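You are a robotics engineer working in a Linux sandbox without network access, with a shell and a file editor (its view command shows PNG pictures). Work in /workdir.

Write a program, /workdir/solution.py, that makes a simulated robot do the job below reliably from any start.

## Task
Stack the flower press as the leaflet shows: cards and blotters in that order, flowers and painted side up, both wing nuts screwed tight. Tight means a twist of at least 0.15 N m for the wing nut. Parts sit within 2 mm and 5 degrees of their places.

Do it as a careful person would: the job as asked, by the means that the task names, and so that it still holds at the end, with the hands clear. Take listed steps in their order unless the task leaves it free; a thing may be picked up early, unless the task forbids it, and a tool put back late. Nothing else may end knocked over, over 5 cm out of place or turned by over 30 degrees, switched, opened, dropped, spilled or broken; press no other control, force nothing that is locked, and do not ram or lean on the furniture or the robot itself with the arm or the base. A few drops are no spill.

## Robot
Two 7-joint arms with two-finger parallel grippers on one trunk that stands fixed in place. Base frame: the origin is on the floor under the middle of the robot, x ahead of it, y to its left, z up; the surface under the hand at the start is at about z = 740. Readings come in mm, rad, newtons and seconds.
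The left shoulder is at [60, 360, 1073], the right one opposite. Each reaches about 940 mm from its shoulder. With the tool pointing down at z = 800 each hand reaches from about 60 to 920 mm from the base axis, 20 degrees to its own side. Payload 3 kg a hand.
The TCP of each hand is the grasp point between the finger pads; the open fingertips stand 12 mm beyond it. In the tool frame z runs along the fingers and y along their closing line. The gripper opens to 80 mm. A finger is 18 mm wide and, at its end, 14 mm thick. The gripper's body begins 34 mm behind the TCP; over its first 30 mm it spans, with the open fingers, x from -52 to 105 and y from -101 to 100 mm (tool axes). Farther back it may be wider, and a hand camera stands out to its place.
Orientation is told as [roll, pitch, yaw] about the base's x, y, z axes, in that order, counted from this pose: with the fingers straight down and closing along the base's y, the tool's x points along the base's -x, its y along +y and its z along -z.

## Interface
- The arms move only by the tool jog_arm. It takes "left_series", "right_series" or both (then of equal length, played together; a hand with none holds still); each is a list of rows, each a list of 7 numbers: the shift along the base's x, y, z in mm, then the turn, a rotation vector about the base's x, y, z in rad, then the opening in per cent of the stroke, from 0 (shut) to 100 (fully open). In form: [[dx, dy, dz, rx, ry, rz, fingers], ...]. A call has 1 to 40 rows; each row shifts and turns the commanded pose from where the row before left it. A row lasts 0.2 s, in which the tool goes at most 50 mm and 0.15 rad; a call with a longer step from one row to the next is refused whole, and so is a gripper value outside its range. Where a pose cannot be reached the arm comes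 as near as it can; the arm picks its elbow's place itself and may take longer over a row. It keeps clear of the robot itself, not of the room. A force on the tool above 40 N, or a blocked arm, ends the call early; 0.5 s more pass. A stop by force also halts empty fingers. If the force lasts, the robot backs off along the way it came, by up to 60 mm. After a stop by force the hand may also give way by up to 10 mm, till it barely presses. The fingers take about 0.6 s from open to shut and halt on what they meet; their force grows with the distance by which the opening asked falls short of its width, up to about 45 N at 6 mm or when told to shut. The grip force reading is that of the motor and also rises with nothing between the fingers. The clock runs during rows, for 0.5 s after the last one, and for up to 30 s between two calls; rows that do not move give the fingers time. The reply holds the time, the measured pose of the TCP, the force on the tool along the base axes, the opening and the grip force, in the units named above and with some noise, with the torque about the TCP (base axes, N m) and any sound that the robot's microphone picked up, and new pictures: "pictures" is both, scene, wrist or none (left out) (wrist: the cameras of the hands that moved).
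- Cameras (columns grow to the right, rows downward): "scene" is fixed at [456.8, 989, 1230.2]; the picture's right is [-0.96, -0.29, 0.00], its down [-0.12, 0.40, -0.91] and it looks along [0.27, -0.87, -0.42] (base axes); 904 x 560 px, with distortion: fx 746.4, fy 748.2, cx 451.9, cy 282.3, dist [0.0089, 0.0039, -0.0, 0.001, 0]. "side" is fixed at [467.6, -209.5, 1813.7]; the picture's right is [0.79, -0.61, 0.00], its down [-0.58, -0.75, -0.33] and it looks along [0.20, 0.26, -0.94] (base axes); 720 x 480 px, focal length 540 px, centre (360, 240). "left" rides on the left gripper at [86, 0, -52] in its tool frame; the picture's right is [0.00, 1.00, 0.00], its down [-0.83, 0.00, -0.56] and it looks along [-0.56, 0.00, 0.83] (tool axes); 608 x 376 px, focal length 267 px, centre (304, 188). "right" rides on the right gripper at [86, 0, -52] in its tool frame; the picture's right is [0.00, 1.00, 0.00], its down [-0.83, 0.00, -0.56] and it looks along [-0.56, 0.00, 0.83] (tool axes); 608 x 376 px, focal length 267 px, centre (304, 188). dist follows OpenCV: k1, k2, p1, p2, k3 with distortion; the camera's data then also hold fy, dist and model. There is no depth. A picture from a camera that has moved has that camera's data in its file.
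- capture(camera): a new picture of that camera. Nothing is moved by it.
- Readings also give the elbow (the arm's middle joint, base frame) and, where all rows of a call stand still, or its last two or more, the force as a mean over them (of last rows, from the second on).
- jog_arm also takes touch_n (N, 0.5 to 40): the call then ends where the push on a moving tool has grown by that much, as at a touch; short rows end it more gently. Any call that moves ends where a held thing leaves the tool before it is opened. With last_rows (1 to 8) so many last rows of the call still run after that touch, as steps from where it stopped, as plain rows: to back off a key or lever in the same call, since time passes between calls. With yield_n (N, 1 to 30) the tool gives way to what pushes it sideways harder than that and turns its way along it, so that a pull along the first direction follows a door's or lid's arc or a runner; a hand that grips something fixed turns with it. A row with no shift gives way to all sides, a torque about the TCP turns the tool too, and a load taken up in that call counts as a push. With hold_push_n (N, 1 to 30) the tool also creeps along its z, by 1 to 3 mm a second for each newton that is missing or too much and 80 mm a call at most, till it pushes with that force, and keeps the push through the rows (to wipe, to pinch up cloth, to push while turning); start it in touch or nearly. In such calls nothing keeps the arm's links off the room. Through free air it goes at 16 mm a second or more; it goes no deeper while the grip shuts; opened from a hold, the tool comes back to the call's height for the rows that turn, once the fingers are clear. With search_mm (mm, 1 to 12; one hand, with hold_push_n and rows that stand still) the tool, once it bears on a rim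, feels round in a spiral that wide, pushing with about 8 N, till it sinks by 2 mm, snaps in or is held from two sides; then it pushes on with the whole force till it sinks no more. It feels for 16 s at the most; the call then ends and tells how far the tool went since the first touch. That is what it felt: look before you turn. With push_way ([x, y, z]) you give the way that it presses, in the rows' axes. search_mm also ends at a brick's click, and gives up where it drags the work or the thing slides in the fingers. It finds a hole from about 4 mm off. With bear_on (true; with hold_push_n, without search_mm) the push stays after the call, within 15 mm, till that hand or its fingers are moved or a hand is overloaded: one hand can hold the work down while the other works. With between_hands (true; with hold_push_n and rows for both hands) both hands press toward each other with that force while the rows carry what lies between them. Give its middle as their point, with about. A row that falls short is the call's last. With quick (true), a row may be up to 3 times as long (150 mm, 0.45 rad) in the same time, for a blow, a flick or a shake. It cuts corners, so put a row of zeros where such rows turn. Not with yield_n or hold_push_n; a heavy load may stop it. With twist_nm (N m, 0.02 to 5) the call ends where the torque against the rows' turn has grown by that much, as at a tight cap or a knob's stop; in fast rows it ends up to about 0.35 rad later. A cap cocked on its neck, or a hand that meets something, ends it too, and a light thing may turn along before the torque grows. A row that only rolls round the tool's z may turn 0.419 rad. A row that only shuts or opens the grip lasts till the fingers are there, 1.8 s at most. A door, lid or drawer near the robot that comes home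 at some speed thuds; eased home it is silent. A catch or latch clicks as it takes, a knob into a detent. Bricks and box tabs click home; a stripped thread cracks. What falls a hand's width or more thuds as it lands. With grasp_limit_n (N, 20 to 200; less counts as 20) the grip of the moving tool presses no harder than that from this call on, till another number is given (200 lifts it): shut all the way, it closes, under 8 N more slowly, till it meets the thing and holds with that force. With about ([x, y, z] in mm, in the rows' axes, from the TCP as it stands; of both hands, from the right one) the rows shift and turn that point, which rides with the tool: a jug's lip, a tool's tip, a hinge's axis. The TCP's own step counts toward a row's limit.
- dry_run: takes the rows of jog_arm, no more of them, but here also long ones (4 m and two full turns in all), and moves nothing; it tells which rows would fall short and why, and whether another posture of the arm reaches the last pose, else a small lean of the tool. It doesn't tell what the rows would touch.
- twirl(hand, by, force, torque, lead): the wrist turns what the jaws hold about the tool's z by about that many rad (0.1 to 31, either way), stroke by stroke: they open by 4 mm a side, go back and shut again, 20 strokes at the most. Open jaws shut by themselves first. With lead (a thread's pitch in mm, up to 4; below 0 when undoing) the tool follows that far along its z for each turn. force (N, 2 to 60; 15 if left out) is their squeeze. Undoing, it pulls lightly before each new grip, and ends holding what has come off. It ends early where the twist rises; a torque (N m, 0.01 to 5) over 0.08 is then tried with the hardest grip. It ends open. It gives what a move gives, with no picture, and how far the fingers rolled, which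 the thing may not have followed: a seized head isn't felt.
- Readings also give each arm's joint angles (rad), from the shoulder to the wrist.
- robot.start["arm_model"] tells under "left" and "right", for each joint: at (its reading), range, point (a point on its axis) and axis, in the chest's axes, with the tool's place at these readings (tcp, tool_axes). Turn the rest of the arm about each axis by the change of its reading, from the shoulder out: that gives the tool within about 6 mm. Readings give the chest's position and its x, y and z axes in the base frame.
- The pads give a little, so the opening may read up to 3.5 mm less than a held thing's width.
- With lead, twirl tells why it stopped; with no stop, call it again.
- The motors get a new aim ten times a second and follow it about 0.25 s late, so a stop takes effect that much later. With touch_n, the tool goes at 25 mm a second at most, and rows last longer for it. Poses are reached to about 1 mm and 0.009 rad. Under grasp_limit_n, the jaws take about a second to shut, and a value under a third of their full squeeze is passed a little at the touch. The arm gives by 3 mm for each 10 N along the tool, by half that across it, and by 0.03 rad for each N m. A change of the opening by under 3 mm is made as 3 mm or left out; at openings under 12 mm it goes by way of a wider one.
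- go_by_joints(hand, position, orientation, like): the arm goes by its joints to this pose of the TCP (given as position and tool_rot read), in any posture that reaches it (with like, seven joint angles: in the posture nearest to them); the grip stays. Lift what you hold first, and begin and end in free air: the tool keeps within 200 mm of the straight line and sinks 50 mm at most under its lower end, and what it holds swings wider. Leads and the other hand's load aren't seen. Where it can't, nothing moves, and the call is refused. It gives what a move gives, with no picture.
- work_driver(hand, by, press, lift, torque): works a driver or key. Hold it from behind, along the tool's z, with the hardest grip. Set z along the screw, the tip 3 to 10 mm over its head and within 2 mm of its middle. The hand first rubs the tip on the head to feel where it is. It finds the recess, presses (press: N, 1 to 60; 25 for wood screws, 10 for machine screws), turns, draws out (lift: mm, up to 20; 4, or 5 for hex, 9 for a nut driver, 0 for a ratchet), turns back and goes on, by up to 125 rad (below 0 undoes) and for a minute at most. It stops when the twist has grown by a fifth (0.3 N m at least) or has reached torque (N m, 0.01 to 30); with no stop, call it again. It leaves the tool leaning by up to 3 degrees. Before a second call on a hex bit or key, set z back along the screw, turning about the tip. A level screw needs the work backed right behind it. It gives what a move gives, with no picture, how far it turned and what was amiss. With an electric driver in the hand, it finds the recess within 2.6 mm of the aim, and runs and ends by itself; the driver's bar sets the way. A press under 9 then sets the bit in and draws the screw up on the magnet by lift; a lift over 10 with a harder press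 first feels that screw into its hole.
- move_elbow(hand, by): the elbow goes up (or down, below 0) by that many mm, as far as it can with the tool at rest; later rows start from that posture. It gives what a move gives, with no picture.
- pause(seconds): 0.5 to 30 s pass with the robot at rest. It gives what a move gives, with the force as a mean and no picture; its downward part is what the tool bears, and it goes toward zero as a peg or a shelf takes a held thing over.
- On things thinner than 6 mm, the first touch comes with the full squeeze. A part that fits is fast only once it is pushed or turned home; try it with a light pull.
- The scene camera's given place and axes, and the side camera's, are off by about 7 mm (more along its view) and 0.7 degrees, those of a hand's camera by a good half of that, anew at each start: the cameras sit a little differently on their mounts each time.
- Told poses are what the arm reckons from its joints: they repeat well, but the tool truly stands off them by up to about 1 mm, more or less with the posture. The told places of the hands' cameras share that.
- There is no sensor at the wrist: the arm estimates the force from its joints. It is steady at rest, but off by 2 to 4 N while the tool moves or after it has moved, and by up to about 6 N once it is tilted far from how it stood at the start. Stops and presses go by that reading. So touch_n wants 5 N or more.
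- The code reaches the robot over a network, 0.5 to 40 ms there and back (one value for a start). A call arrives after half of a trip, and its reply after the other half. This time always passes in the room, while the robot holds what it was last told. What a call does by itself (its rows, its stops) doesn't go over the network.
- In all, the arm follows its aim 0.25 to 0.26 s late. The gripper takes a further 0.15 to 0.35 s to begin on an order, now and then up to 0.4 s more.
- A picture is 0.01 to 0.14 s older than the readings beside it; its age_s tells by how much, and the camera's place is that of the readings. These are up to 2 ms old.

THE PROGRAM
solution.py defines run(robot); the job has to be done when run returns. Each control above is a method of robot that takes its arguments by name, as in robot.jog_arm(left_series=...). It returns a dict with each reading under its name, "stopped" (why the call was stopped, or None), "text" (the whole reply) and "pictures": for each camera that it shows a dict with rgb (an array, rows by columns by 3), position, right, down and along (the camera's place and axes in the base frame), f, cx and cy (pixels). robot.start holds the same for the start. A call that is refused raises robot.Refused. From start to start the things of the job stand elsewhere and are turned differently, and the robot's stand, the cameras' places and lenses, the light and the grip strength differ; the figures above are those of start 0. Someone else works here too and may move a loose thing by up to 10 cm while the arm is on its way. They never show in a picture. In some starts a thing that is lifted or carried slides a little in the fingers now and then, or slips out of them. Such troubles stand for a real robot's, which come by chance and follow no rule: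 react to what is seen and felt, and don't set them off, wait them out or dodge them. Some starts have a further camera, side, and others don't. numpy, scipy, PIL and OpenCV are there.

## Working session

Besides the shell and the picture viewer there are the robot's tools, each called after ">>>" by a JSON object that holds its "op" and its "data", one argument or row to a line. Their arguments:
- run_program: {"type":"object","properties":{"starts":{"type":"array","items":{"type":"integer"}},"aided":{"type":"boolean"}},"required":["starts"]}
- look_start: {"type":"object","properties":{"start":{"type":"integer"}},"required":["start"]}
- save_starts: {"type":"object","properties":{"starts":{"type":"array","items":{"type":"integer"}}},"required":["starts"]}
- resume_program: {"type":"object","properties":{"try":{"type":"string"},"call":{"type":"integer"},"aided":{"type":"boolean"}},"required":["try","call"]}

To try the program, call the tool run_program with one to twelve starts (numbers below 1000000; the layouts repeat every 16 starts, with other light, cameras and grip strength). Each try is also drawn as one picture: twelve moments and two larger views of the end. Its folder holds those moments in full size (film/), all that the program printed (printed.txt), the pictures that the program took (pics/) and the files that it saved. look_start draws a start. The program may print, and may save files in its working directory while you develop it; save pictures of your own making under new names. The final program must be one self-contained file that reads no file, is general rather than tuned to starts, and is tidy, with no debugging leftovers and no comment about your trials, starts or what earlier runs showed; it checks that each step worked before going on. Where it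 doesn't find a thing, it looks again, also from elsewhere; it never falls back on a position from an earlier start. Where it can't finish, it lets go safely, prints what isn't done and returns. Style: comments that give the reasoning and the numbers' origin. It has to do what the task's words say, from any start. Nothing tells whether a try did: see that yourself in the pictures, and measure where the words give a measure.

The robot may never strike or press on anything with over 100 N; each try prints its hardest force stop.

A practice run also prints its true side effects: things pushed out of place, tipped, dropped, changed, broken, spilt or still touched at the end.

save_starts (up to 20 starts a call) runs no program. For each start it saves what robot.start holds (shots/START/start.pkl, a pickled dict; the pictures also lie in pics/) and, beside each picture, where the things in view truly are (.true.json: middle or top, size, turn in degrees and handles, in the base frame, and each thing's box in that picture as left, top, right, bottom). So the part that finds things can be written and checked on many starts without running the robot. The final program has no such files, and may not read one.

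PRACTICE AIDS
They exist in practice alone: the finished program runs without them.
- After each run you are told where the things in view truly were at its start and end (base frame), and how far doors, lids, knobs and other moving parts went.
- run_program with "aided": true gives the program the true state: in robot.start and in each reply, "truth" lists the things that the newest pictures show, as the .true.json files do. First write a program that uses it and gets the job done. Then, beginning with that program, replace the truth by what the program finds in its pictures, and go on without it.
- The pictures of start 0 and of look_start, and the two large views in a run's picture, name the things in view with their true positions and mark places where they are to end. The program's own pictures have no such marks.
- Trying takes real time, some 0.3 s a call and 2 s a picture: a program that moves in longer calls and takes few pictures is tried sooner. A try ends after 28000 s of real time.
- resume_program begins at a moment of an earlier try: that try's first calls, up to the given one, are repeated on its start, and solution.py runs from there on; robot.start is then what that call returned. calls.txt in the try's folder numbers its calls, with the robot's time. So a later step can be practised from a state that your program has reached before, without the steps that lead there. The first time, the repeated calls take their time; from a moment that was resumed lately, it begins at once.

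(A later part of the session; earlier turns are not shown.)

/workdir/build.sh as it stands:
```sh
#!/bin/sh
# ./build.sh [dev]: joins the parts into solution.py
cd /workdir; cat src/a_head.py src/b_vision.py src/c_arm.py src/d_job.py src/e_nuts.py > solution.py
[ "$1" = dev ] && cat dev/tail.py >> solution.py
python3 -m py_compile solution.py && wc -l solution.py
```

```bash
cd /workdir && sed -n 330,704p src/d_job.py
```

```text
        """Put the board in hand down at the pose place."""
        hand = arm.handy(place) @ np.linalg.inv(self.held)
        self.travel(arm, at_height(hand, max(arm.pose[2, 3], hand[2, 3] + 10)), 120)
        arm.go(shifted(hand, z=8), 80)
        arm.feel(shifted(hand, z=0.5))
        arm.open(board.width + 14)
        arm.rise()

    def draw_in(self, arm, board, pose):
        """Slide a sheet that is out of reach nearer along its rails.

        It is gripped by its nearer end, which juts out over the rails, and
        the hand leans outward, which gains 3 mm of reach for each degree.
        """
        pose = arm.handy(level(pose))
        side = np.sign(np.sin(arm.bearing(pose) - yaw_of(pose)))  # the far edge, along its y
        inward, opening = -side * pose[:3, 1], board.width + 14
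        end = min((pose @ pose_at(x, z=-board.thick / 2) for x in (-BOLT_X, BOLT_X)), key=arm.stretch)
        for lean in np.radians(np.arange(13)):
            hand = end @ pose_at(roll=side * lean) @ pose_at(z=TIPS - 5 - board.thick / 2)
            hand = hand @ pose_at(z=max(0.0, TABLE + 2 - finger_points(hand, opening)[:, 2].min()))
            if arm.reaches(hand):
                break
        if not (arm.reaches(hand, spare=-10) and self.hand_fits(hand)):
            raise Trouble(f"the {board.name} is out of reach")
        pull = 20.0
        while arm.stretch(shifted(pose, *pull * inward)) > REACH - 15:
            pull += 5
        arm.opening = opening
        self.travel(arm, at_height(hand, TRAVEL_Z))
        arm.go(hand @ pose_at(z=24), 120, within=1.5)
        arm.feel(hand, speed=20)
        arm.grip(20)
        arm.feel(shifted(arm.pose, *pull * inward), speed=25, force=10)
        arm.open(opening)
        arm.rise()
        return shifted(pose, *pull * inward)

    # ---- the base

    def free_room(self, views, ignore):
        """A function that tells how far points are from anything but bare table."""
        plan = whole_table()
        bare = self.bare_table(views, plan, ignore)
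        for pose in self.other_sheets:
            fill(bare, plan.index(apply(pose, box((-100, 100), (-28, 28), (0,)))), 0)
        bare[self.in_leaflet(np.dstack([plan.xy, np.full(bare.shape, TABLE)]), 0)] = 0
        room = cv2.distanceTransform(bare, cv2.DIST_L2, 5) * plan.cell

        def room_at(points):
            flat = plan.index(points).reshape(-1, points.shape[-2], 2)
            return sample(room, flat, outside=0.0).min(1).reshape(points.shape[:-2])
        return room_at

    def workable(self, press):
        """Whether both hands can lay sheets here, and a hand can spin on each bolt."""
        press = level(press, TABLE + 25)
        bolts = [press @ pose_at(end * BOLT_X) for end in (1, -1)]
        return (all(arm.stretch(press) < REACH - 14 for arm in self.arms)
                and all(self.nearest_arm(bolt).stretch(bolt) < REACH - 20 for bolt in bolts)
                and not any(self.in_leaflet(at_height(bolt, BOLT_TOP + 35)[:3, 3], 130) for bolt in bolts))

    def settle_base(self):
        """Leave the base where it is if that will do; else shift it as little as will."""
        for _ in range(4):
            arm = self.nearest_arm(self.press)
            self.measure_press(arm)
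            view = self.look_down(arm, self.press[0, 3] - 130, self.press[1, 3])
            base = apply(at_height(self.press, TABLE), box((-108, 108), (-38, 38), (0, BASE.thick)))
            site = self.choose_site(self.free_room([view], base))
            if site is None:
                return
            self.measure_press(arm)
            self.take_board(arm, BASE, at_height(self.press, self.stack_top), pose_at())
            arm.go(shifted(arm.pose, z=24), 60)  # clear of the nuts
            hand = facing(at_height(site, self.stack_top), yaw_of(arm.pose)) @ np.linalg.inv(self.held)
            arm.go(shifted(hand, z=24), 80)
            self.press = site
            arm.go(shifted(hand, z=8), 60)
            arm.feel(hand)
            arm.open(BASE.width + 14)
            arm.rise()
        raise Trouble("found no good place for the base")

    def choose_site(self, room_at):
        """The nearest workable place with bare table round it; None if the base may stay."""
        rim = box(np.linspace(-100, 100, 11), (-30, 0, 30), (0,))
        fingers = box((-20, 0, 20), (-48, 48), (0,))
        if self.workable(self.press) and not any(
                (abs(into(self.press, nut[:3, 3])[:2]) < (40, 66)).all() for nut in self.nuts):
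            return None
        steps = np.arange(-200, 201, 10.0)
        moves = sorted(box(steps, steps, np.radians(np.arange(-90, 91, 10))),
                       key=lambda move: np.hypot(*move[:2]) + 90 * abs(move[2]))
        for margin in (16, 8):
            for x, y, turn in moves:
                site = shifted(self.press, x, y) @ pose_at(yaw=turn)
                if (room_at(apply(site, rim)) > margin and room_at(apply(site, fingers)) > 4
                        and all(self.workable(shifted(site, *nudge)) for nudge in ((6, 6), (6, -6)))):
                    return site
        raise Trouble("found no free place for the base")

    # ---- the sheets

    def lay(self, board):
        choices = [sheet for sheet in self.sheets if sheet[0] is board]
        if not choices:
            arm = self.left if board is CARD else self.right
            choices = [[board, self.retry(f"find the {board.name}", self.search, arm, board,
                                          pose_at(700, 50 + 300 * arm.sign))]]
            self.sheets += choices
        self.sheet = sheet = min(choices, key=lambda sheet: sheet[1][0, 3])
        self.home, self.lost, self.caught = sheet[1], False, []
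        self.vacated.append(self.home)
        self.retry(f"lay the {board.name}", self.try_to_lay, sheet)
        self.sheets = [other for other in self.sheets if other is not sheet]
        self.stack.append(board)

    def is_loose(self, pose):
        """Whether a board is something else than the top of the stack."""
        return apart(pose, self.press) > 3 or pose[2, 3] > self.stack_top + 1.8

    def is_seated(self, arm, board):
        """Whether the sheet is seen on top of the stack, with a bolt through its hole, hiding the last one."""
        pose = self.inspect(arm, board, at_height(self.press, self.stack_top + board.thick), measure_stack)
        return pose is not None and not has_colour(arm.look(), self.stack[-1], pose)

    def find_leaning(self, arm, board):
        """Look along both sides of the press for a sheet that leans on it.  Gives its pose, or None."""
        self.use(arm)
        arm.opening, stack, fits = 80.0, arm.handy(at_height(self.press, self.stack_top)), []
        for side in (1, -1):
            # From here the fingertips clear an upright sheet, and the camera sees its face and both holes.
            self.travel(arm, arm.pulled_in(at_height(stack, 860) @ self.stand_off(arm) @ pose_at(-35, 65 * side)))
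            fits += measure_leaning(arm.look(), board, stack @ pose_at(yaw=np.arccos(side)))
        return max(fits, key=lambda fit: fit[0], default=(0, None))[1]

    def locate_sheet(self, sheet):
        """Measure the sheet where it was, or wherever it has got to.  Gives the arm over it."""
        board, guess = sheet
        pose = self.inspect(self.arm_for(board, guess), board, guess)
        if pose is None or not self.is_loose(pose):
            pose = self.search(self.busy, board, guess)
        sheet[1] = pose
        return self.busy

    def arm_for(self, board, pose):
        arm = self.left if board is CARD else self.right
        return arm if arm.stretch(level(pose)) < REACH - 10 else self.nearest_arm(pose)

    def free_grips(self, arm, board, pose):
        """The places along a sheet where it can be gripped as it lies, those with most room first."""
        others = self.other_sheets + [at_height(self.press, self.stack_top)]
        found = []
        for grip in [self.stand_off(arm)] + [pose_at(along) for along in (40, -45, 80, -80)]:
            hand = grasp_of(arm, board, pose, grip)
            tips = finger_points(hand, board.width + 14)
            local = np.concatenate([into(other, tips) for other in others])
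            depth = ((100, 30) - abs(local[:, :2])).min(1)  # how far a tip is over another board
            # What the tips land on must leave them at least a millimetre of the sheet's edge.
            short = max(TABLE - tips[:, 2].min(), -local[depth > 0, 2].min(initial=0.0))
            if (short < board.thick + 4 and arm.stretch(hand) <= REACH
                    and self.hand_fits(shifted(hand, z=short))):
                found.append((max(depth.max(), 0), grip))
        return [grip for _, grip in sorted(found, key=lambda entry: entry[0])]

    def drag_clear(self, arm, board, pose):
        """Draw a fallen sheet away from what it leans on, with the shut fingertips on top of it.

        They bear on the upper edge of a leaning sheet; lower down they would
        only jam its foot and slide off.  Gives where it should then lie.
        """
        view = self.look_down(arm, pose[0, 3] - 90, pose[1, 3])
        room_at = self.free_room([view], apply(pose, box((-105, 105), (-35, 35), (0, -board.thick))))
        flat = level(pose, TABLE + board.thick)
        rim = apply(flat, box(np.linspace(-97, 97, 9), (-27, 27), (0,)))[:, None]

        def merit(way):
            """In mm: the room round the sheet afterward, how far it goes downhill, and any lack of reach."""
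            return (np.minimum(room_at(rim + way), 25).mean() + way @ pose[:3, 2]
                    - max(arm.stretch(shifted(flat, *way)) + 15 - REACH, 0))

        way = max(circle(50, 0), key=merit)
        uphill = np.interp(pose[2, 1], (-0.2, 0.2), (-18, 18))
        turns = np.radians((0, 30, -30, 60, -60, 90, -90, 130, -130))
        for along, turn in product((0, 40, -40, 70, -70), turns):
            start = pose_at(*apply(pose, (along, uphill, 0)) + (0, 0, TIPS), arm.mid_yaw(pose) + turn)
            low = at_height(start, flat[2, 3] + TIPS)
            if all(arm.reaches(hand) and self.hand_fits(hand)
                   for hand in (start, shifted(low, *way / 2), shifted(low, *way))):
                break
        else:
            raise Mishap(f"there is no room to get at the {board.name}")
        arm.opening = 0.0
        self.travel(arm, at_height(start, TRAVEL_Z))
        arm.go(shifted(start, z=18), 80)
        arm.feel(shifted(low, z=-2))
        arm.jog([(*way / 20, 0, 0, 0)] * 20, hold_push_n=6)
        arm.rise()
        return shifted(flat, *way)

    def lay_flat(self, arm, board, pose):
        """Take a sheet that stands steeply by its faces, and ease it down on its rest.

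        pose has its +y downhill.  Gives where the sheet should then lie.
        """
        # The TCP goes to the upper edge, midway between the bolts; the hand is
        # in line with the sheet or as much more upright as it needs to be.
        edge = pose_at(into(pose, self.press[:3, 3])[0], -board.width / 2, -board.thick / 2, roll=np.pi / 2)
        arm.opening = board.thick + 26
        for slant, turn in product(np.linspace(0, tilt_of(pose) - np.pi / 2, 6), (0, np.pi)):
            hand = pose @ edge @ pose_at(roll=slant) @ pose_at(yaw=turn)
            if arm.reaches(hand, 5) and self.hand_fits(hand, with_fingers(arm.opening)):
                break
        else:
            raise Mishap(f"there is no room to get at the {board.name}")
        self.travel(arm, at_height(hand @ pose_at(z=30), 870))
        arm.go(hand @ pose_at(z=30), 80, within=1.0)
        arm.feel(hand, speed=15)
        arm.grip(20)
        if not 0.5 < arm.width < board.thick + 12:
            raise Mishap(f"the fingers missed the {board.name}")
        arm.rise(880, 60)
        # Its foot goes where one edge is to lie.  From 65 degrees, it sinks with the opening finger.
        standing = pose_at(y=board.width / 2, roll=np.radians(-65)) @ pose_at(0, -board.width / 2, board.thick)
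        hand = min((level(self.home, RAILS) @ pose_at(yaw=yaw) @ standing @ edge @ pose_at(yaw=turn)
                    for yaw in (0, np.pi)), key=lambda hand: (not arm.reaches(hand), arm.stretch(hand)))
        self.travel(arm, at_height(hand, 880), 120)
        arm.go(shifted(hand, z=10), 80)
        arm.feel(shifted(hand, z=0.5), force=5)
        arm.open(80)
        arm.go(shifted(arm.pose, *35 * hand[:2, 2]), 40)  # out from under its edge
        arm.rise()
        return self.home

    def recover(self, sheet):
        """Find a sheet that has fallen or slid; unless it can be laid from there, put it back on its rest."""
        board = sheet[0]
        for _ in range(5):
            arm = self.arm_for(board, self.press)
            leaning = self.find_leaning(arm, board) if apart(sheet[1], self.press) < 90 else None
            if leaning is not None and tilt_of(leaning) > 0.35:
                # Dragging would topple one that is steep, or that stands on the stack.
                steep = leaning[2, 3] > self.stack_top + 12 or tilt_of(leaning) > 1.0
                sheet[1] = (self.lay_flat if steep else self.drag_clear)(arm, board, leaning)
                continue
            arm = self.locate_sheet(sheet)
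            grips = self.free_grips(arm, *sheet)[self.misses:2]  # each miss rules out the best one
            if grips:
                break
            sheet[1], self.misses = self.drag_clear(arm, *sheet), 0
        else:
            raise Mishap(f"the {board.name} can't be got at")
        awkward = apart(sheet[1], self.press) < 190 or not on_rails(*sheet)
        astray = awkward and apart(sheet[1], self.home) > 30
        if astray or apart(grips[0], self.stand_off(arm)) > 0:
            self.carry(arm, sheet, grips[0], self.put_board, self.home)
            sheet[1] = self.home

    def try_to_lay(self, sheet):
        board = sheet[0]
        if self.lost:
            # The sheet has been in the hand, and may now be on the press or hide it.
            if apart(sheet[1], self.press) < 40 and self.is_seated(self.busy, board):
                return
            self.recover(sheet)
        arm = self.arm_for(board, sheet[1])
        self.measure_press(arm)
        if self.locate_sheet(sheet) is not arm:
            raise Mishap(f"the {board.name} has moved")
        if not arm.reaches(arm.handy(level(sheet[1])) @ self.stand_off(arm)):
            self.home = sheet[1] = self.draw_in(arm, *sheet)
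            self.locate_sheet(sheet)
        if board is not CARD and not shows_flowers(arm.look(), sheet[1]):
            self.carry(arm, sheet, self.stand_off(arm), self.turn_over)
            sheet[1] = self.home
            raise Mishap("it lay face down, and has been turned over")
        self.carry(arm, sheet, self.stand_off(arm), self.thread)
        sheet[1] = at_height(self.press, self.stack_top + board.thick)
        if not self.is_seated(arm, board):
            raise Mishap(f"the {board.name} doesn't lie flat on the stack")

    def carry(self, arm, sheet, grip, step, *arguments):
        """Take the sheet up and do step with it.

        If that fails with the sheet still in hand, it goes back to its rest;
        if it has fallen, it is to be looked for under the hand.
        """
        board, self.lost = sheet[0], True
        self.misses += 1
        self.take_board(arm, *sheet, grip)
        self.misses = 0
        try:
            arm.rise(CARRY_Z, 60)
            try:
                step(arm, board, *arguments)
            except Mishap:
                if arm.opening == 0 and arm.width > board.width - 5:
                    arm.rise(CARRY_Z, 40)
                    self.put_board(arm, board, self.home)
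                raise
        except Mishap:
            sheet[1] = level(arm.pose @ self.held, RAILS + board.thick)
            raise

    def turn_over(self, arm, board):
        """Pass the held sheet to the other hand, which takes it from behind and lays it on a rest.

        The hands lie level and face each other, high enough for their bodies to clear the bolts.
        """
        other, opening = self.left if arm is self.right else self.right, board.width + 14
        arm.rise(940)
        self.travel(arm, pose_at(560, 30, 940, roll=-arm.sign * np.pi / 2), 150, within=1.0)
        self.measure_in_hand(arm, board)
        back = arm.pose @ self.held @ pose_at(z=-board.thick, roll=np.pi)
        hand = back @ pose_at(45, z=TIPS - 5 - board.thick)  # 55 mm from the first hand's fingers
        try:
            other.opening = opening
            other.go(hand @ pose_at(z=90))
            other.go(hand @ pose_at(z=24), 80, within=0.8)
            other.feel(hand, speed=20)
            other.grip(20)
            if abs(other.width - board.width + 0.6) > 3:
                raise Mishap(f"the other hand missed the {board.name}")
        except Mishap:
            other.open(opening)
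            other.go(hand @ pose_at(z=90), 80)
            self.park(other)
            raise
        arm.open(opening)
        arm.go(arm.pose @ pose_at(z=90), 80)
        self.use(other)
        self.held = np.linalg.inv(other.pose) @ back
        self.home = level(min(self.vacated, key=other.stretch), RAILS + board.thick)
        self.put_board(other, board, self.home)

    def measure_in_hand(self, arm, board):
        held = measure_held(arm.look(), board, self.held)
        if held is None:
            raise Mishap("it can't be measured in the hand")
        self.held = held
        if tilt_of(held) > 0.07:  # to level it, the camera would have to dip onto a bolt
            raise Mishap("it hangs askew in the fingers")

    def thread(self, arm, board):
        """Bring the held sheet's holes over the bolts, lower it down them and let it go."""
        press = arm.handy(self.press)

        def hand_for(underside, nudge=np.eye(4)):
            return at_height(press, underside + board.thick) @ nudge @ np.linalg.inv(self.held)

        self.travel(arm, at_height(hand_for(BOLT_TOP), CARRY_Z), 150)
        for _ in NUDGES:
            self.measure_in_hand(arm, board)
            across, along = NUDGES[len(self.caught) % len(NUDGES)]
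            nudge = pose_at(along, across / 2, yaw=across * sum(self.caught[-1:]) / (2 * BOLT_X))
            arm.go(hand_for(BOLT_TOP + 4, nudge), 60, within=0.4)
            touched = arm.feel(shifted(arm.pose, z=-12), speed=8)
            view = arm.look()
            now, _ = fit_outline(view, board_outline(board), view.hand @ self.held,
                                 IN_HAND * (0.1, 1, 1, 1, 1, 1), (22, 14, 8, 4, 2.5, 2))
            # A hole that missed its bolt tips the sheet or pushes it up in the fingers.
            holes = apply(now, [(-BOLT_X, 0, -board.thick), (BOLT_X, 0, -board.thick)])
            if holes[:, 2].max() < BOLT_TOP - (2.5 if touched else 4):
                break
            self.caught.append(1 if holes[1, 2] > holes[0, 2] else -1)
            arm.go(shifted(arm.pose, z=BOLT_TOP + 8 - holes[:, 2].min()), 40)
        else:
            raise Mishap("its holes don't go over the bolts")
        # The fingers are as far apart as the sheets below are wide, so they stop above them.
        lowest = min(holes[:, 2].min(), arm.pose[2, 3] - TIPS)
        arm.feel(shifted(arm.pose, z=self.stack_top + 1.5 - lowest), speed=22, force=8)
        arm.open(board.width + 10)
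        arm.rise()
```

```bash
cd /workdir && cat src/e_nuts.py; cat dev/tail.py; sed -n 200,250p src/b_vision.py
```

```text
    # ---- the wing nuts

    def may_be_nut(self, spot):
        """Whether a brass-coloured spot is on the table, and not a flower on a sheet."""
        return self.on_table(spot) and not any(
            (abs(into(sheet, spot[:3, 3])[:2]) < (100, 30)).all() for _, sheet in self.sheets)

    def find_nut(self, end):
        """A loose nut's pose, its shape (STANDING or FALLEN), and a view of the table round it."""
        self.nuts.sort(key=lambda nut: apart(nut, self.bolt(end)))
        places = [(*nut[:2, 3], 945) for nut in self.nuts] + list(box((500, 700), (50, 330, -230), (1000,)))
        for x, y, z in places:
            place = pose_at(x, y)
            view = self.look_down(self.nearest_arm(place), min(x - 10, 760), y, z)
            # A nut may have fallen on the top board.  Wood and flowers overlap with one by 0.45 or less.
            fits = [measure_nut(view, spot) for z in (TABLE, self.stack_top) for _, spot in spot_nuts(view, z)
                    if self.is_borne(spot) and self.may_be_nut(spot) and not self.is_fitted(view, spot)]
            found = [fit for fit in fits if fit[2] > 0.52 and self.is_borne(fit[0])]
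            self.nuts = [other for other in self.nuts if apart(other, place) > 1]
            if found:
                nut, shape, _ = max(found, key=lambda fit: fit[2] - min(apart(fit[0], place), 60) / 400)
                self.nuts = [nut] + [other for other in self.nuts if apart(other, nut) > 30]
                return nut, shape, view
        raise Mishap("no loose wing nut is to be seen")

    def is_borne(self, nut):
        """Whether a nut's height suits its place: on the stack within its rim, else on the table."""
        return (abs(into(self.press, nut[:3, 3])[:2]) < (100, 28)).all() == (nut[2, 3] > TABLE)

    def is_fitted(self, view, spot):
        """Whether a brass spot is one of the nuts that are on their bolts already."""
        eye = view.eye[:3, 3]
        ray = apply(spot, (0, 0, 9)) - eye
        fitted = (at_height(self.bolt(end), self.stack_top + 10)[:3, 3] for end in self.tight)
        return any(np.linalg.norm(np.cross(ray, nut - eye)) < 18 * np.linalg.norm(ray) for nut in fitted)

    def nut_grasps(self, nut, arms, opening=OVER_BOSS, height=NUT_GRIP, turns=(0,), leans=(0,)):
        """(arm, hand pose) for all grasps of the nut that are in reach and hit nothing."""
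        for lean in np.radians(leans):
            for turn in np.radians(turns):
                for arm in sorted(arms, key=lambda arm: arm.stretch(nut)):
                    ahead = arm.handy(level(nut) @ pose_at(yaw=turn))
                    for hand in (ahead, ahead @ pose_at(yaw=np.pi)):
                        # A leaning hand takes the nut nearer the fingertips, which keeps those off the table.
                        hand = hand @ pose_at(10 * np.sin(lean), z=height + 2 * abs(lean), pitch=lean)
                        if arm.reaches(hand, -12 * abs(lean)) and self.hand_fits(hand, with_fingers(opening)):
                            yield arm, hand

    def righting_grasps(self, nut, arms):
        """The same for a fallen nut, taken by its wing tips with the camera leaning down over them."""
        hand = nut @ pose_at(-7.5, z=FALLEN_GRIP + 0.8, pitch=-0.25)
        return [(arm, hand) for arm in sorted(arms, key=lambda arm: arm.stretch(hand))
                if arm.reaches(hand) and self.hand_fits(hand, with_fingers(OVER_WINGS))]

    def perch(self, arm):
        """A hand pose, tipped by 75 degrees, that stands such a nut on the top board; or None.

        Only there is the nut high enough for the hand's body to miss the
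        table.  The hand leans sideways to the arm, which lifts the wrist.
        """
        spots = apply(at_height(self.press, self.stack_top), box((0, 20, -20, 40, -40), (0, 14, -14), (0,)))
        turns = sorted(np.r_[-156:-65:6, 66:127:6], key=lambda turn: abs(turn + 110))  # what the wrist allows
        for turn in np.radians(turns):
            for spot in spots:
                hand = pose_at(*spot, arm.bearing(self.press) + arm.sign * turn)
                hand = hand @ pose_at(6, z=17.5, pitch=np.radians(75))
                if (arm.stretch(hand) < REACH - 15 and self.hand_fits(hand, with_fingers(OVER_WINGS))
                        and not self.in_leaflet(apply(hand, (0, 0, WRIST_BACK)), 100)):
                    return hand
        return None

    def room_round(self, nut, views):
        return self.free_room(views, apply(nut, np.r_[circle(22, 0), circle(22, NUT_HEIGHT)]))

    def free_grasp(self, nut, view, opening, grasps):
        """The first of the grasps that leaves room for the open fingers, or (None, None).

        Each miss rules out two more, as a grasp and its reverse put the fingers in the same places.
        """
        room_at = self.room_round(nut, [view])
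        free = ((arm, hand) for arm, hand in grasps
                if nut[2, 3] > TABLE or room_at(finger_points(hand, opening)) > 0)
        return next(islice(free, 2 * self.misses, None), (None, None))

    def stack_hides(self, nut, eye):
        """Whether the stack, or a rim of 12 mm round it, stands between the eye and a nut on the table."""
        ray = np.linspace(eye[:3, 3], apply(nut, (0, 0, 5)), 30)
        sight = into(at_height(self.press, self.stack_top), ray)
        return ((abs(sight[:, :2]) < (112, 42)).all(1) & (sight[:, 2] < 0)).any()

    def take_nut(self, arm, nut, shape, hand, opening):
        """Look at the nut from just above the grasp, correct the grasp by that, and grip."""
        self.use(arm)
        arm.opening = 60.0
        self.travel(arm, at_height(hand, TRAVEL_Z))
        if self.hand_fits(shifted(hand, z=36), with_fingers(arm.opening)):
            arm.go(shifted(hand, z=36), 120)
        if not self.stack_hides(nut, arm.pose @ arm.mount):
            seen, overlap = fit_nut(arm.look(), shape, nut)
            if overlap < 0.45 or apart(seen, nut) > 6:
                raise Mishap("the nut is not where it was")
            hand = seen @ np.linalg.inv(nut) @ hand
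        arm.opening = opening
        arm.go(shifted(hand, z=18), 60, within=0.4)
        self.misses += 1
        if shape is STANDING:
            arm.feel(shifted(arm.pose, z=-18), speed=20)
        else:  # its wing tips lie so low that the fingertips must go down till they touch
            arm.feel(shifted(arm.pose, z=-22), speed=6, force=5)
        if arm.pose[2, 3] > hand[2, 3] + 6:  # there the pads would only pinch its top
            raise Mishap("the fingers have landed on something")
        arm.grip(30)
        if not 8 < arm.width < 37:  # from its boss to the span of its wings, give or take 3 mm
            raise Mishap("the fingers missed the nut")
        self.misses = 0

    def fetch_nut(self, nut, shape, view, wanted):
        """Shift a nut by any grasp that can be had, to a place where wanted(pose) gives a grasp."""
        turns, leans = (0, 15, -15, 90, 30, -30, 75, -75, 45, -45, 60, -60), (0, 8, -8, 16, 22, 28, 32, 36)
        height = NUT_GRIP if shape is STANDING else FALLEN_GRIP
        grasps = self.nut_grasps(nut, self.arms, OVER_WINGS, height, turns, leans)
        arm, hand = self.free_grasp(nut, view, OVER_WINGS, grasps)
        if arm is None:
            self.misses = 0
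            raise Mishap("there is no room to take the nut")
        # The closing pads swing wings that are a little off into line, and else pinch their tips.
        off = wrap(yaw_of(hand) - yaw_of(nut), np.pi)
        held = nut @ pose_at(yaw=off if abs(off) < 0.93 else 0.0)
        room_at = self.room_round(nut, [view, self.look_down(arm, 540, (nut[1, 3] + self.press[1, 3]) / 2)])

        def moved(pose, move):
            """The pose after the nut's move: a shift by x, y, z and a turn."""
            return shifted(nut, *move[:3]) @ pose_at(yaw=move[3]) @ np.linalg.inv(nut) @ pose

        def fits(move):
            return (room_at(nut[None, :3, 3] + move[:3]) > 38
                    and arm.reaches(moved(hand, move))
                    and self.hand_fits(moved(hand, move), with_fingers(ROUND_WINGS))
                    and all(any(wanted(moved(held, move + (x, y, 0, yaw))))
                            for x, y, yaw in box((-8, 8), (-8, 8), (-0.3, 0.3))))

        steps = np.arange(-300, 301, 15.0)
        moves = np.insert(box(steps, steps, (0, 0.8, -0.8)), 2, TABLE - nut[2, 3], axis=1)
        moves = sorted(moves, key=lambda move: np.hypot(*move[:2]) + 150 * abs(move[3]))  # the least first
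        move = next(filter(fits, moves), None)
        if move is None:
            raise Mishap("there is no free place for the nut")
        self.take_nut(arm, nut, shape, hand, OVER_WINGS)
        hand, way = arm.pose, np.linspace(0, move, 20)
        # Where nothing is in the way it skims the table, so that a slip leaves it standing.
        skim = (room_at(nut[:3, 3] + way[:, :3]) > 25
                and all(self.hand_fits(moved(hand, step), with_fingers(arm.width)) for step in way))
        high, there = hand[2, 3] + 5 if skim else TRAVEL_Z, moved(hand, move)
        arm.go(at_height(hand, high), 60)
        arm.go(at_height(there, high), 80)
        arm.go(shifted(there, z=5), 60)
        arm.feel(shifted(there, z=1 if shape is FALLEN else 0), speed=8)  # the fingertips must not scrape
        arm.open(ROUND_WINGS)
        arm.rise()
        self.nuts[0] = there

    def right_nut(self, arm, nut, hand):
        """Stand a fallen nut on the top board.

        The hand turns it back to 20 or 25 degrees from upright; it settles on its flange from up to 45.
        """
        there = self.perch(arm)
        self.take_nut(arm, nut, FALLEN, hand, OVER_WINGS)
        arm.rise(880, 60)
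        arm.go(at_height(there, 880), 120)
        arm.go(shifted(there, z=12), 60, within=0.8)
        arm.feel(shifted(there, z=-3), speed=6, force=5)
        arm.open(OVER_WINGS)
        arm.rise(880)
        self.nuts[0] = there

    def fit_wing_nut(self, end):
        arm = self.nearest_arm(self.bolt(end))
        self.measure_press(arm)
        nut = self.nut_on_bolt(arm, end) if self.lost else None
        if nut is None:
            self.turned = 0.0
            arm = self.bring_nut(end)
            nut = self.nut_on_bolt(arm, end)
        if nut is None:
            raise Mishap("the nut has not stayed on the bolt")
        self.screw_down(arm, nut)

    def bring_nut(self, end):
        """Take a loose nut and start it on the bolt.  Gives the arm that did it."""
        bolt = self.bolt(end)
        arms = [arm for arm in self.arms if arm.stretch(bolt) < REACH - 20] or [self.nearest_arm(bolt)]
        for _ in range(6):
            nut, shape, view = self.find_nut(end)
            if shape is STANDING:
                opening, wanted = OVER_BOSS, partial(self.nut_grasps, arms=arms)
            else:
                able = [arm for arm in self.arms if self.perch(arm) is not None]
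                opening, wanted = OVER_WINGS, partial(self.righting_grasps, arms=able)
            arm, hand = self.free_grasp(nut, view, opening, wanted(nut))
            if arm is None:
                self.fetch_nut(nut, shape, view, wanted)
            elif shape is FALLEN:
                self.right_nut(arm, nut, hand)
            else:
                break
        else:
            raise Mishap("the nut can't be taken squarely")
        self.take_nut(arm, nut, STANDING, hand, OVER_BOSS)
        taken, self.lost = arm.pose, True
        try:
            self.start_nut(arm, end)
        except Mishap:
            if arm.opening == 0 and arm.width > 2:  # still in hand: back to where it stood
                self.travel(arm, at_height(taken, TRAVEL_Z), 150)
                arm.go(shifted(taken, z=12), 80)
                arm.feel(taken)
                arm.open(OVER_BOSS)
            self.nuts[0] = arm.pose
            raise
        del self.nuts[0]
        return arm

    def start_nut(self, arm, end):
        """Set the nut in hand on the bolt's tip and give it its first half turn."""
        # From this yaw either wrist can turn half round, and looking across the arm needs no more reach.
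        over = pose_at(*self.bolt(end)[:3, 3], arm.bearing(self.bolt(end)) + np.pi / 2)
        arm.rise(speed=60)
        self.travel(arm, at_height(over, TRAVEL_Z) @ pose_at(-arm.mount[0, 3] - 22), 150)
        view = arm.look()
        top, quality = fit_outline(view, board_outline(TOP), at_height(self.press, self.stack_top), LYING)
        if quality < 0.55 or apart(top, self.press) > 6:
            raise Mishap("the press is not where it was")
        hole = level(top, BOLT_TOP) @ pose_at(end * BOLT_X)
        tip = scan_bolt(view, hole, 7, 1.0, 1.0)
        over[:3, 3] = (hole[:3, 3] + tip) / 2
        # The jaws centre the nut sideways, so it is likelier to be off along the wings.
        for x, y in ((0, 0), (1.4, 0), (-1.4, 0), (0, 1.3), (0, -1.3), (2.8, 0), (-2.8, 0),
                     (1.4, 1.3), (1.4, -1.3), (-1.4, 1.3), (-1.4, -1.3)):
            hand = over @ pose_at(x, y, NUT_GRIP)
            arm.go(shifted(hand, z=6), 60, within=0.4)
            arm.feel(shifted(arm.pose, z=-12.5), speed=6, force=5)
            if hand[2, 3] - arm.pose[2, 3] > 2.4:  # the bore takes the tip 4 mm deep; a miss stays on top
                break
        else:
            raise Mishap("the nut doesn't go on the bolt")
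        self.turn_nut(arm, np.pi, 0.2, push=6)

    def turn_nut(self, arm, angle, step, push, **options):
        """Turn the nut clockwise, pushing down, and let it go.  Says whether it resisted."""
        if push > 10:
            arm.bear_down(push)
        count, start = int(np.ceil(angle / step)), yaw_of(arm.pose)
        stopped = arm.jog([(0, 0, 0, 0, 0, -angle / count)] * count, hold_push_n=push, **options)
        self.turned += (start - yaw_of(arm.pose) + 0.1) % (2 * np.pi) - 0.1
        arm.open(ROUND_WINGS)
        if not stopped:  # pushing has left the arm's aim too low, by 0.85 mm for each newton
            arm.jog([(0, 0, 0.85 * push, 0, 0, 0)])
        return "torque" in (stopped or "")

    def nut_on_bolt(self, arm, end):
        """The pose of the nut on this bolt, or None."""
        bolt = self.bolt(end)
        arm.opening = 60.0
        self.travel(arm, pose_at(*bolt[:2, 3], TRAVEL_Z, arm.bearing(bolt) - np.pi / 2) @ pose_at(50))
        nut, overlap = fit_nut(arm.look(), STANDING, at_height(bolt, self.nut_foot), ALL_ROUND[:12])
        return nut if overlap > 0.5 and apart(nut, bolt) < 6 else None

    @property
    def nut_foot(self):
        """A nut catches 6 turns, of 1 mm each, over the finished stack."""
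        return self.stack_top + max(6.0 - self.turned / (2 * np.pi), 0.0)

    def screw_down(self, arm, nut):
        """Run the nut down in half turns and tighten it.

        Nothing holds the press but its friction on the table, about 0.6, so near
        the seat the hand bears down with 23 N, which holds 0.8 N m, and turns
        slowly till the twist has grown by 0.35 N m.  That is the 0.15 N m asked
        for and twice the reading's scatter.  Short strokes follow, and three
        more of them must end the same way; or seven more, if the nut has not
        yet had the six turns that bring it to the board.
        """
        middle, wings, stops = arm.bearing(nut), yaw_of(nut), 0
        while self.turned < 18 * np.pi:  # three turns more than it should need
            # The wrist turns from 90 degrees left of the bearing to 90 degrees right of it.
            ahead = (wings - middle + np.radians(70)) % np.pi - np.radians(70)
            hand = pose_at(*nut[:2, 3], self.nut_foot + NUT_GRIP, middle + ahead)
            arm.opening = ROUND_WINGS
            if apart(arm.pose, hand) > 10:
                arm.go(at_height(hand, TRAVEL_Z))
            else:
                arm.roll_back(hand)
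            arm.go(hand, 60, within=0.7)
            near_seat = self.turned > 8.3 * np.pi  # under two turns to go
            arm.grip(200 if near_seat else 30)
            if abs(arm.width - 11.2) > 3:  # the boss is 11.8 mm wide, and the pads give a little
                raise Mishap("the fingers missed the nut's boss")
            angle, step = (0.5, 0.06) if stops else (min(ahead + np.pi / 2, np.pi), 0.08)
            if near_seat:
                resisted = self.turn_nut(arm, angle, step, push=23, twist_nm=0.35)
            else:
                resisted = self.turn_nut(arm, angle, 0.2, push=6)
            stops = stops + 1 if resisted else max(stops - 1, 0)
            if stops >= (4 if self.turned > 12.2 * np.pi else 8):
                arm.rise()
                return
            wings = yaw_of(arm.pose) + 0.08 * resisted  # a tight nut lags behind the soft pads
        raise Trouble("a wing nut turns without getting tight")

    def leave(self):
        """Let go of whatever is held and draw the hand back, high over the table's near edge."""
        if self.busy is not None:
            self.let_go()
            self.look_down(self.busy, 480, 0 if self.press is None else self.press[1, 3])


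def run(robot):
    job = Job(robot)
    try:
        job.run()
        print("The press is stacked and both wing nuts are tight.")
    except Exception as why:  # whatever went wrong, the hand must still let go and get clear
        left = [board.name for board in ORDER[len(job.stack) - 1:]] + ["wing nut"] * (2 - len(job.tight))
        print(f"Stopped: {why}.  Not done: {', '.join(left)}.")
    try:
        job.leave()
    except (Mishap, robot.Refused) as why:
        print(f"The hand could not be taken away: {why}.")


# ---- development harness (not part of the final program)
import pickle, traceback, time as _time
_run = run
import builtins
_T = []
def print(*a):
    line = ' '.join(map(str, a)); _T.append(line)
    if not line.startswith(('[', '  ')): builtins.print(line[:400] if 'Traceback' not in line and 'File' not in line else line)
def _ps(p): return None if p is None else '(%.1f,%.1f,%.1f y%.1f t%.1f)' % (*p[:3, 3], np.degrees(yaw_of(p)), np.degrees(tilt_of(p)))
class _Rec:
    def __init__(s, r): s.r = r; s.start = r.start; s.Refused = r.Refused; s.log = [('start', {}, s.strip(r.start))]; s.t = 0
    def strip(s, x):
        x = dict(x); x['pictures'] = {k: {**v, 'rgb': cv2.imencode('.png', v['rgb'])[1] if 0 else None} for k, v in (x.get('pictures') or {}).items()}; return x
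    def __getattr__(s, n):
        def call(**kw):
            x = getattr(s.r, n)(**kw); s.log.append((n, kw, s.strip(x))); s.t = x.get('time_s', s.t); return x
        return call
def _trace(owner, name, fmt):
    f = owner[name] if isinstance(owner, dict) else getattr(owner, name)
    def g(*a, **k):
        r = f(*a, **k); print('[%d t%.0f] %s %s' % (len(_R.log) - 1, _R.t, name, fmt(r, *a))); return r
    owner.__setitem__(name, g) if isinstance(owner, dict) else setattr(owner, name, g)
_G = globals()
_M = {}; _Q = {}
_trace(_G, 'calibrate', lambda r, arm, *a: '%s %.2f %s' % (arm.side, r, _M.__setitem__(arm.side, arm.mount) or arm.mount[:3, 3].round(1)))
_trace(_G, 'measure_board', lambda r, v, b, g: '%s %s' % (b.name, _ps(r)))
_trace(_G, 'measure_held', lambda r, v, b, h: '%s was %s' % (_ps(r), _ps(h)))
_trace(_G, 'measure_stack', lambda r, v, b, g: '%s %s %s' % (v.arm.side, b.name, _ps(r)))
_trace(_G, 'measure_nut', lambda r, *a: '%s %s q%.2f' % (_ps(r[0]), 'up' if r[1] is STANDING else 'FALLEN', r[2]))
_trace(Job, 'right_nut', lambda r, j, *a: _ps(j.nuts[-1]))
_trace(Job, 'survey', lambda r, j: 'press %s leaflet %s sheets %d nuts %s' % (j.press is not None and _ps(j.press), j.leaflet is not None and _ps(j.leaflet), len(j.sheets), [n[:2, 3].round().tolist() for n in j.nuts]))
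_trace(Job, 'choose_site', lambda r, *a: r is not None and _ps(r))
_trace(Job, 'find_leaning', lambda r, j, *a: r is not None and '%s %s' % (_ps(r), into(j.press, r[:3, 3]).round()))
_trace(Job, 'lay_flat', lambda r, *a: _ps(r))
_trace(_G, 'shows_flowers', lambda r, *a: r)
_trace(Job, 'drag_clear', lambda r, *a: _ps(r))
_trace(Job, 'free_grips', lambda r, *a: [round(g[0, 3]) for g in r])
_trace(Job, 'nut_on_bolt', lambda r, j, *a: '%s turned %.1f' % (_ps(r), j.turned / np.pi))
_trace(Job, 'turn_nut', lambda r, j, arm, *a: '%s turned %.2f %s %s' % (r, j.turned / np.pi, arm.pose[:3, 3].round(1), arm.force))
_trace(Job, 'draw_in', lambda r, *a: _ps(r))
_trace(Job, 'fetch_nut', lambda r, j, *a: _ps(j.nuts[-1]))
Job.inspect.__defaults__ = (measure_board,)
_S = []; _retry = Job.retry
def _snap(j, what, step, *a):
    import copy
    _S.append(dict(call=len(_R.log) - 1, what=what, busy=j.busy and j.busy.side, arms=[(x.mount, x.opening) for x in j.arms],
                   state=copy.deepcopy({k: v for k, v in vars(j).items() if k not in ('left', 'right', 'arms', 'busy', 'sheets', 'sheet', 'stack')}),
                   sheets=[(b.name, p) for b, p in j.sheets], stack=len(j.stack)))
    print('[%d t%.0f] STEP %s' % (len(_R.log) - 1, _R.t, what))
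    return _retry(j, what, step, *a)
Job.retry = _snap
def _restore(robot, S):
    start = dict(robot.start)
    for side in ('left', 'right'):
        r = robot.capture(camera=side); start.setdefault('pictures', {})[side] = r['pictures'][side]
    robot.start = start
    for side, q in (('left', [0.124, 0.131, 0.099, 1.888, -0.014, 1.122, 0.227]), ('right', [0.04, -0.009, 0.01, 2.327, 0.0, 0.824, 0.051])): _Q[side] = q
    j = Job(robot); robot.start = {**start, **{s + '_joint angles': q for s, q in _Q.items()}}; vars(j).update(S['state']); j.busy = max(j.arms, key=lambda a: a.pose[0, 3] - abs(a.pose[1, 3]))
    for x, (m, o) in zip(j.arms, S['arms']): x.mount, x.opening = m, o; _M[x.side] = m
    j.sheets = [[[b for b in ORDER if b.name == n][0], p] for n, p in S['sheets']]; j.stack = [BASE, *ORDER][:S['stack']]
    return j
def run(robot):
    global _R
    _R = _Rec(robot)
    try: _run(_R)
    except Exception: print(traceback.format_exc()[-1500:])
    print('END t=%.0f calls=%d' % (_R.t, len(_R.log)))
    open('trace.txt', 'w').write('\n'.join(_T) + '\n')
    pickle.dump(_R.log, open('log.pkl', 'wb')); pickle.dump(_M, open('mounts.pkl', 'wb')); pickle.dump(_S, open('snaps.pkl', 'wb'))

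# How far a guess may be off, in a part's x, y, z, yaw, pitch and roll.
LYING = np.array([4, 4, 1.0, 0.04, 0.004, 0.004])    # level, at a known height
ANYHOW = np.array([6, 6, 8.0, 0.06, 0.08, 0.04])     # after a fall
LEANING = np.array([3, 2, 2.0, 0.02, 0.01, 0.05])    # on a long edge
IN_HAND = np.array([4, 0.6, 3.0, 0.01, 0.06, 0.01])  # the jaws leave only x, z and pitch free


def board_outline(board):
    """The edges of a board's top face, as rows of (point, tangent) for an eye in its axes.

    A side face that shows beside an edge would bias it, so such edges are
    left out, unless the face looks narrower than slack.
    """
    half_x, half_y = board.length / 2, board.width / 2
    z = -0.7 if board.thick > 5 else 0.0  # the wooden boards' edges are eased

    def outline(eye, slack=0.0):
        rows, slant = [], eye[2] / board.thick
        for side in (1, -1):
            if eye[1] * side < half_y + 4 + slack * slant:
                rows += [(x, side * half_y, z, 1, 0, 0) for x in np.linspace(-90, 90, 30)]
            if eye[0] * side < half_x + 4 + slack * slant:
                rows += [(side * half_x, y, z, 0, 1, 0) for y in np.linspace(-22, 22, 12)]
            for x, y, _ in () if board is BASE else circle(1.0, 0.0):
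                hole = np.array([side * BOLT_X, 0.0])
                if (hole - eye[:2]) @ (x, y) < (0.15 + slack) * slant:
                    rows.append((hole[0] + HOLE_R * x, HOLE_R * y, 0, -y, x, 0))
        return np.array(rows, float)
    return outline


def holes_outline(board):
    def outline(eye, slack):
        rows = board_outline(board)(eye, slack)
        return rows[(abs(rows[:, 1]) < 5) & (abs(rows[:, 0]) < 90)]
    return outline


def bolt_outline(shaft):
    """A bolt's outline from its tip down by shaft mm, with the flat inside its chamfer."""
    def outline(eye):
        away = np.arctan2(-eye[1], -eye[0])
        rows = []
        if np.hypot(*eye[:2]) < eye[2]:  # seen from the side, the flat is too thin to tell
            rows += [(1.95 * x, 1.95 * y, 0, -y, x, 0) for x, y, _ in circle(1.0, 0.0)]
        radius = BOLT_R - 0.15  # the thread's valleys make it look that much thinner
        for angle in away + np.linspace(-1.4, 1.4, 13):
            x, y = np.cos(angle), np.sin(angle)
            rows.append((radius * x, radius * y, -1, -y, x, 0))
        for angle in (away - np.pi / 2, away + np.pi / 2):
```

```bash
cd /workdir && ./build.sh dev && cat dev/x8.py >> solution.py && cat >> solution.py <<'E'
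_SEED='k1'; _VIEWS=False; _FIRSTS=(4,5,6); _D=lambda f: 28*f*abs(f)
E
python3 -m py_compile solution.py
```

```text
1972 solution.py
```

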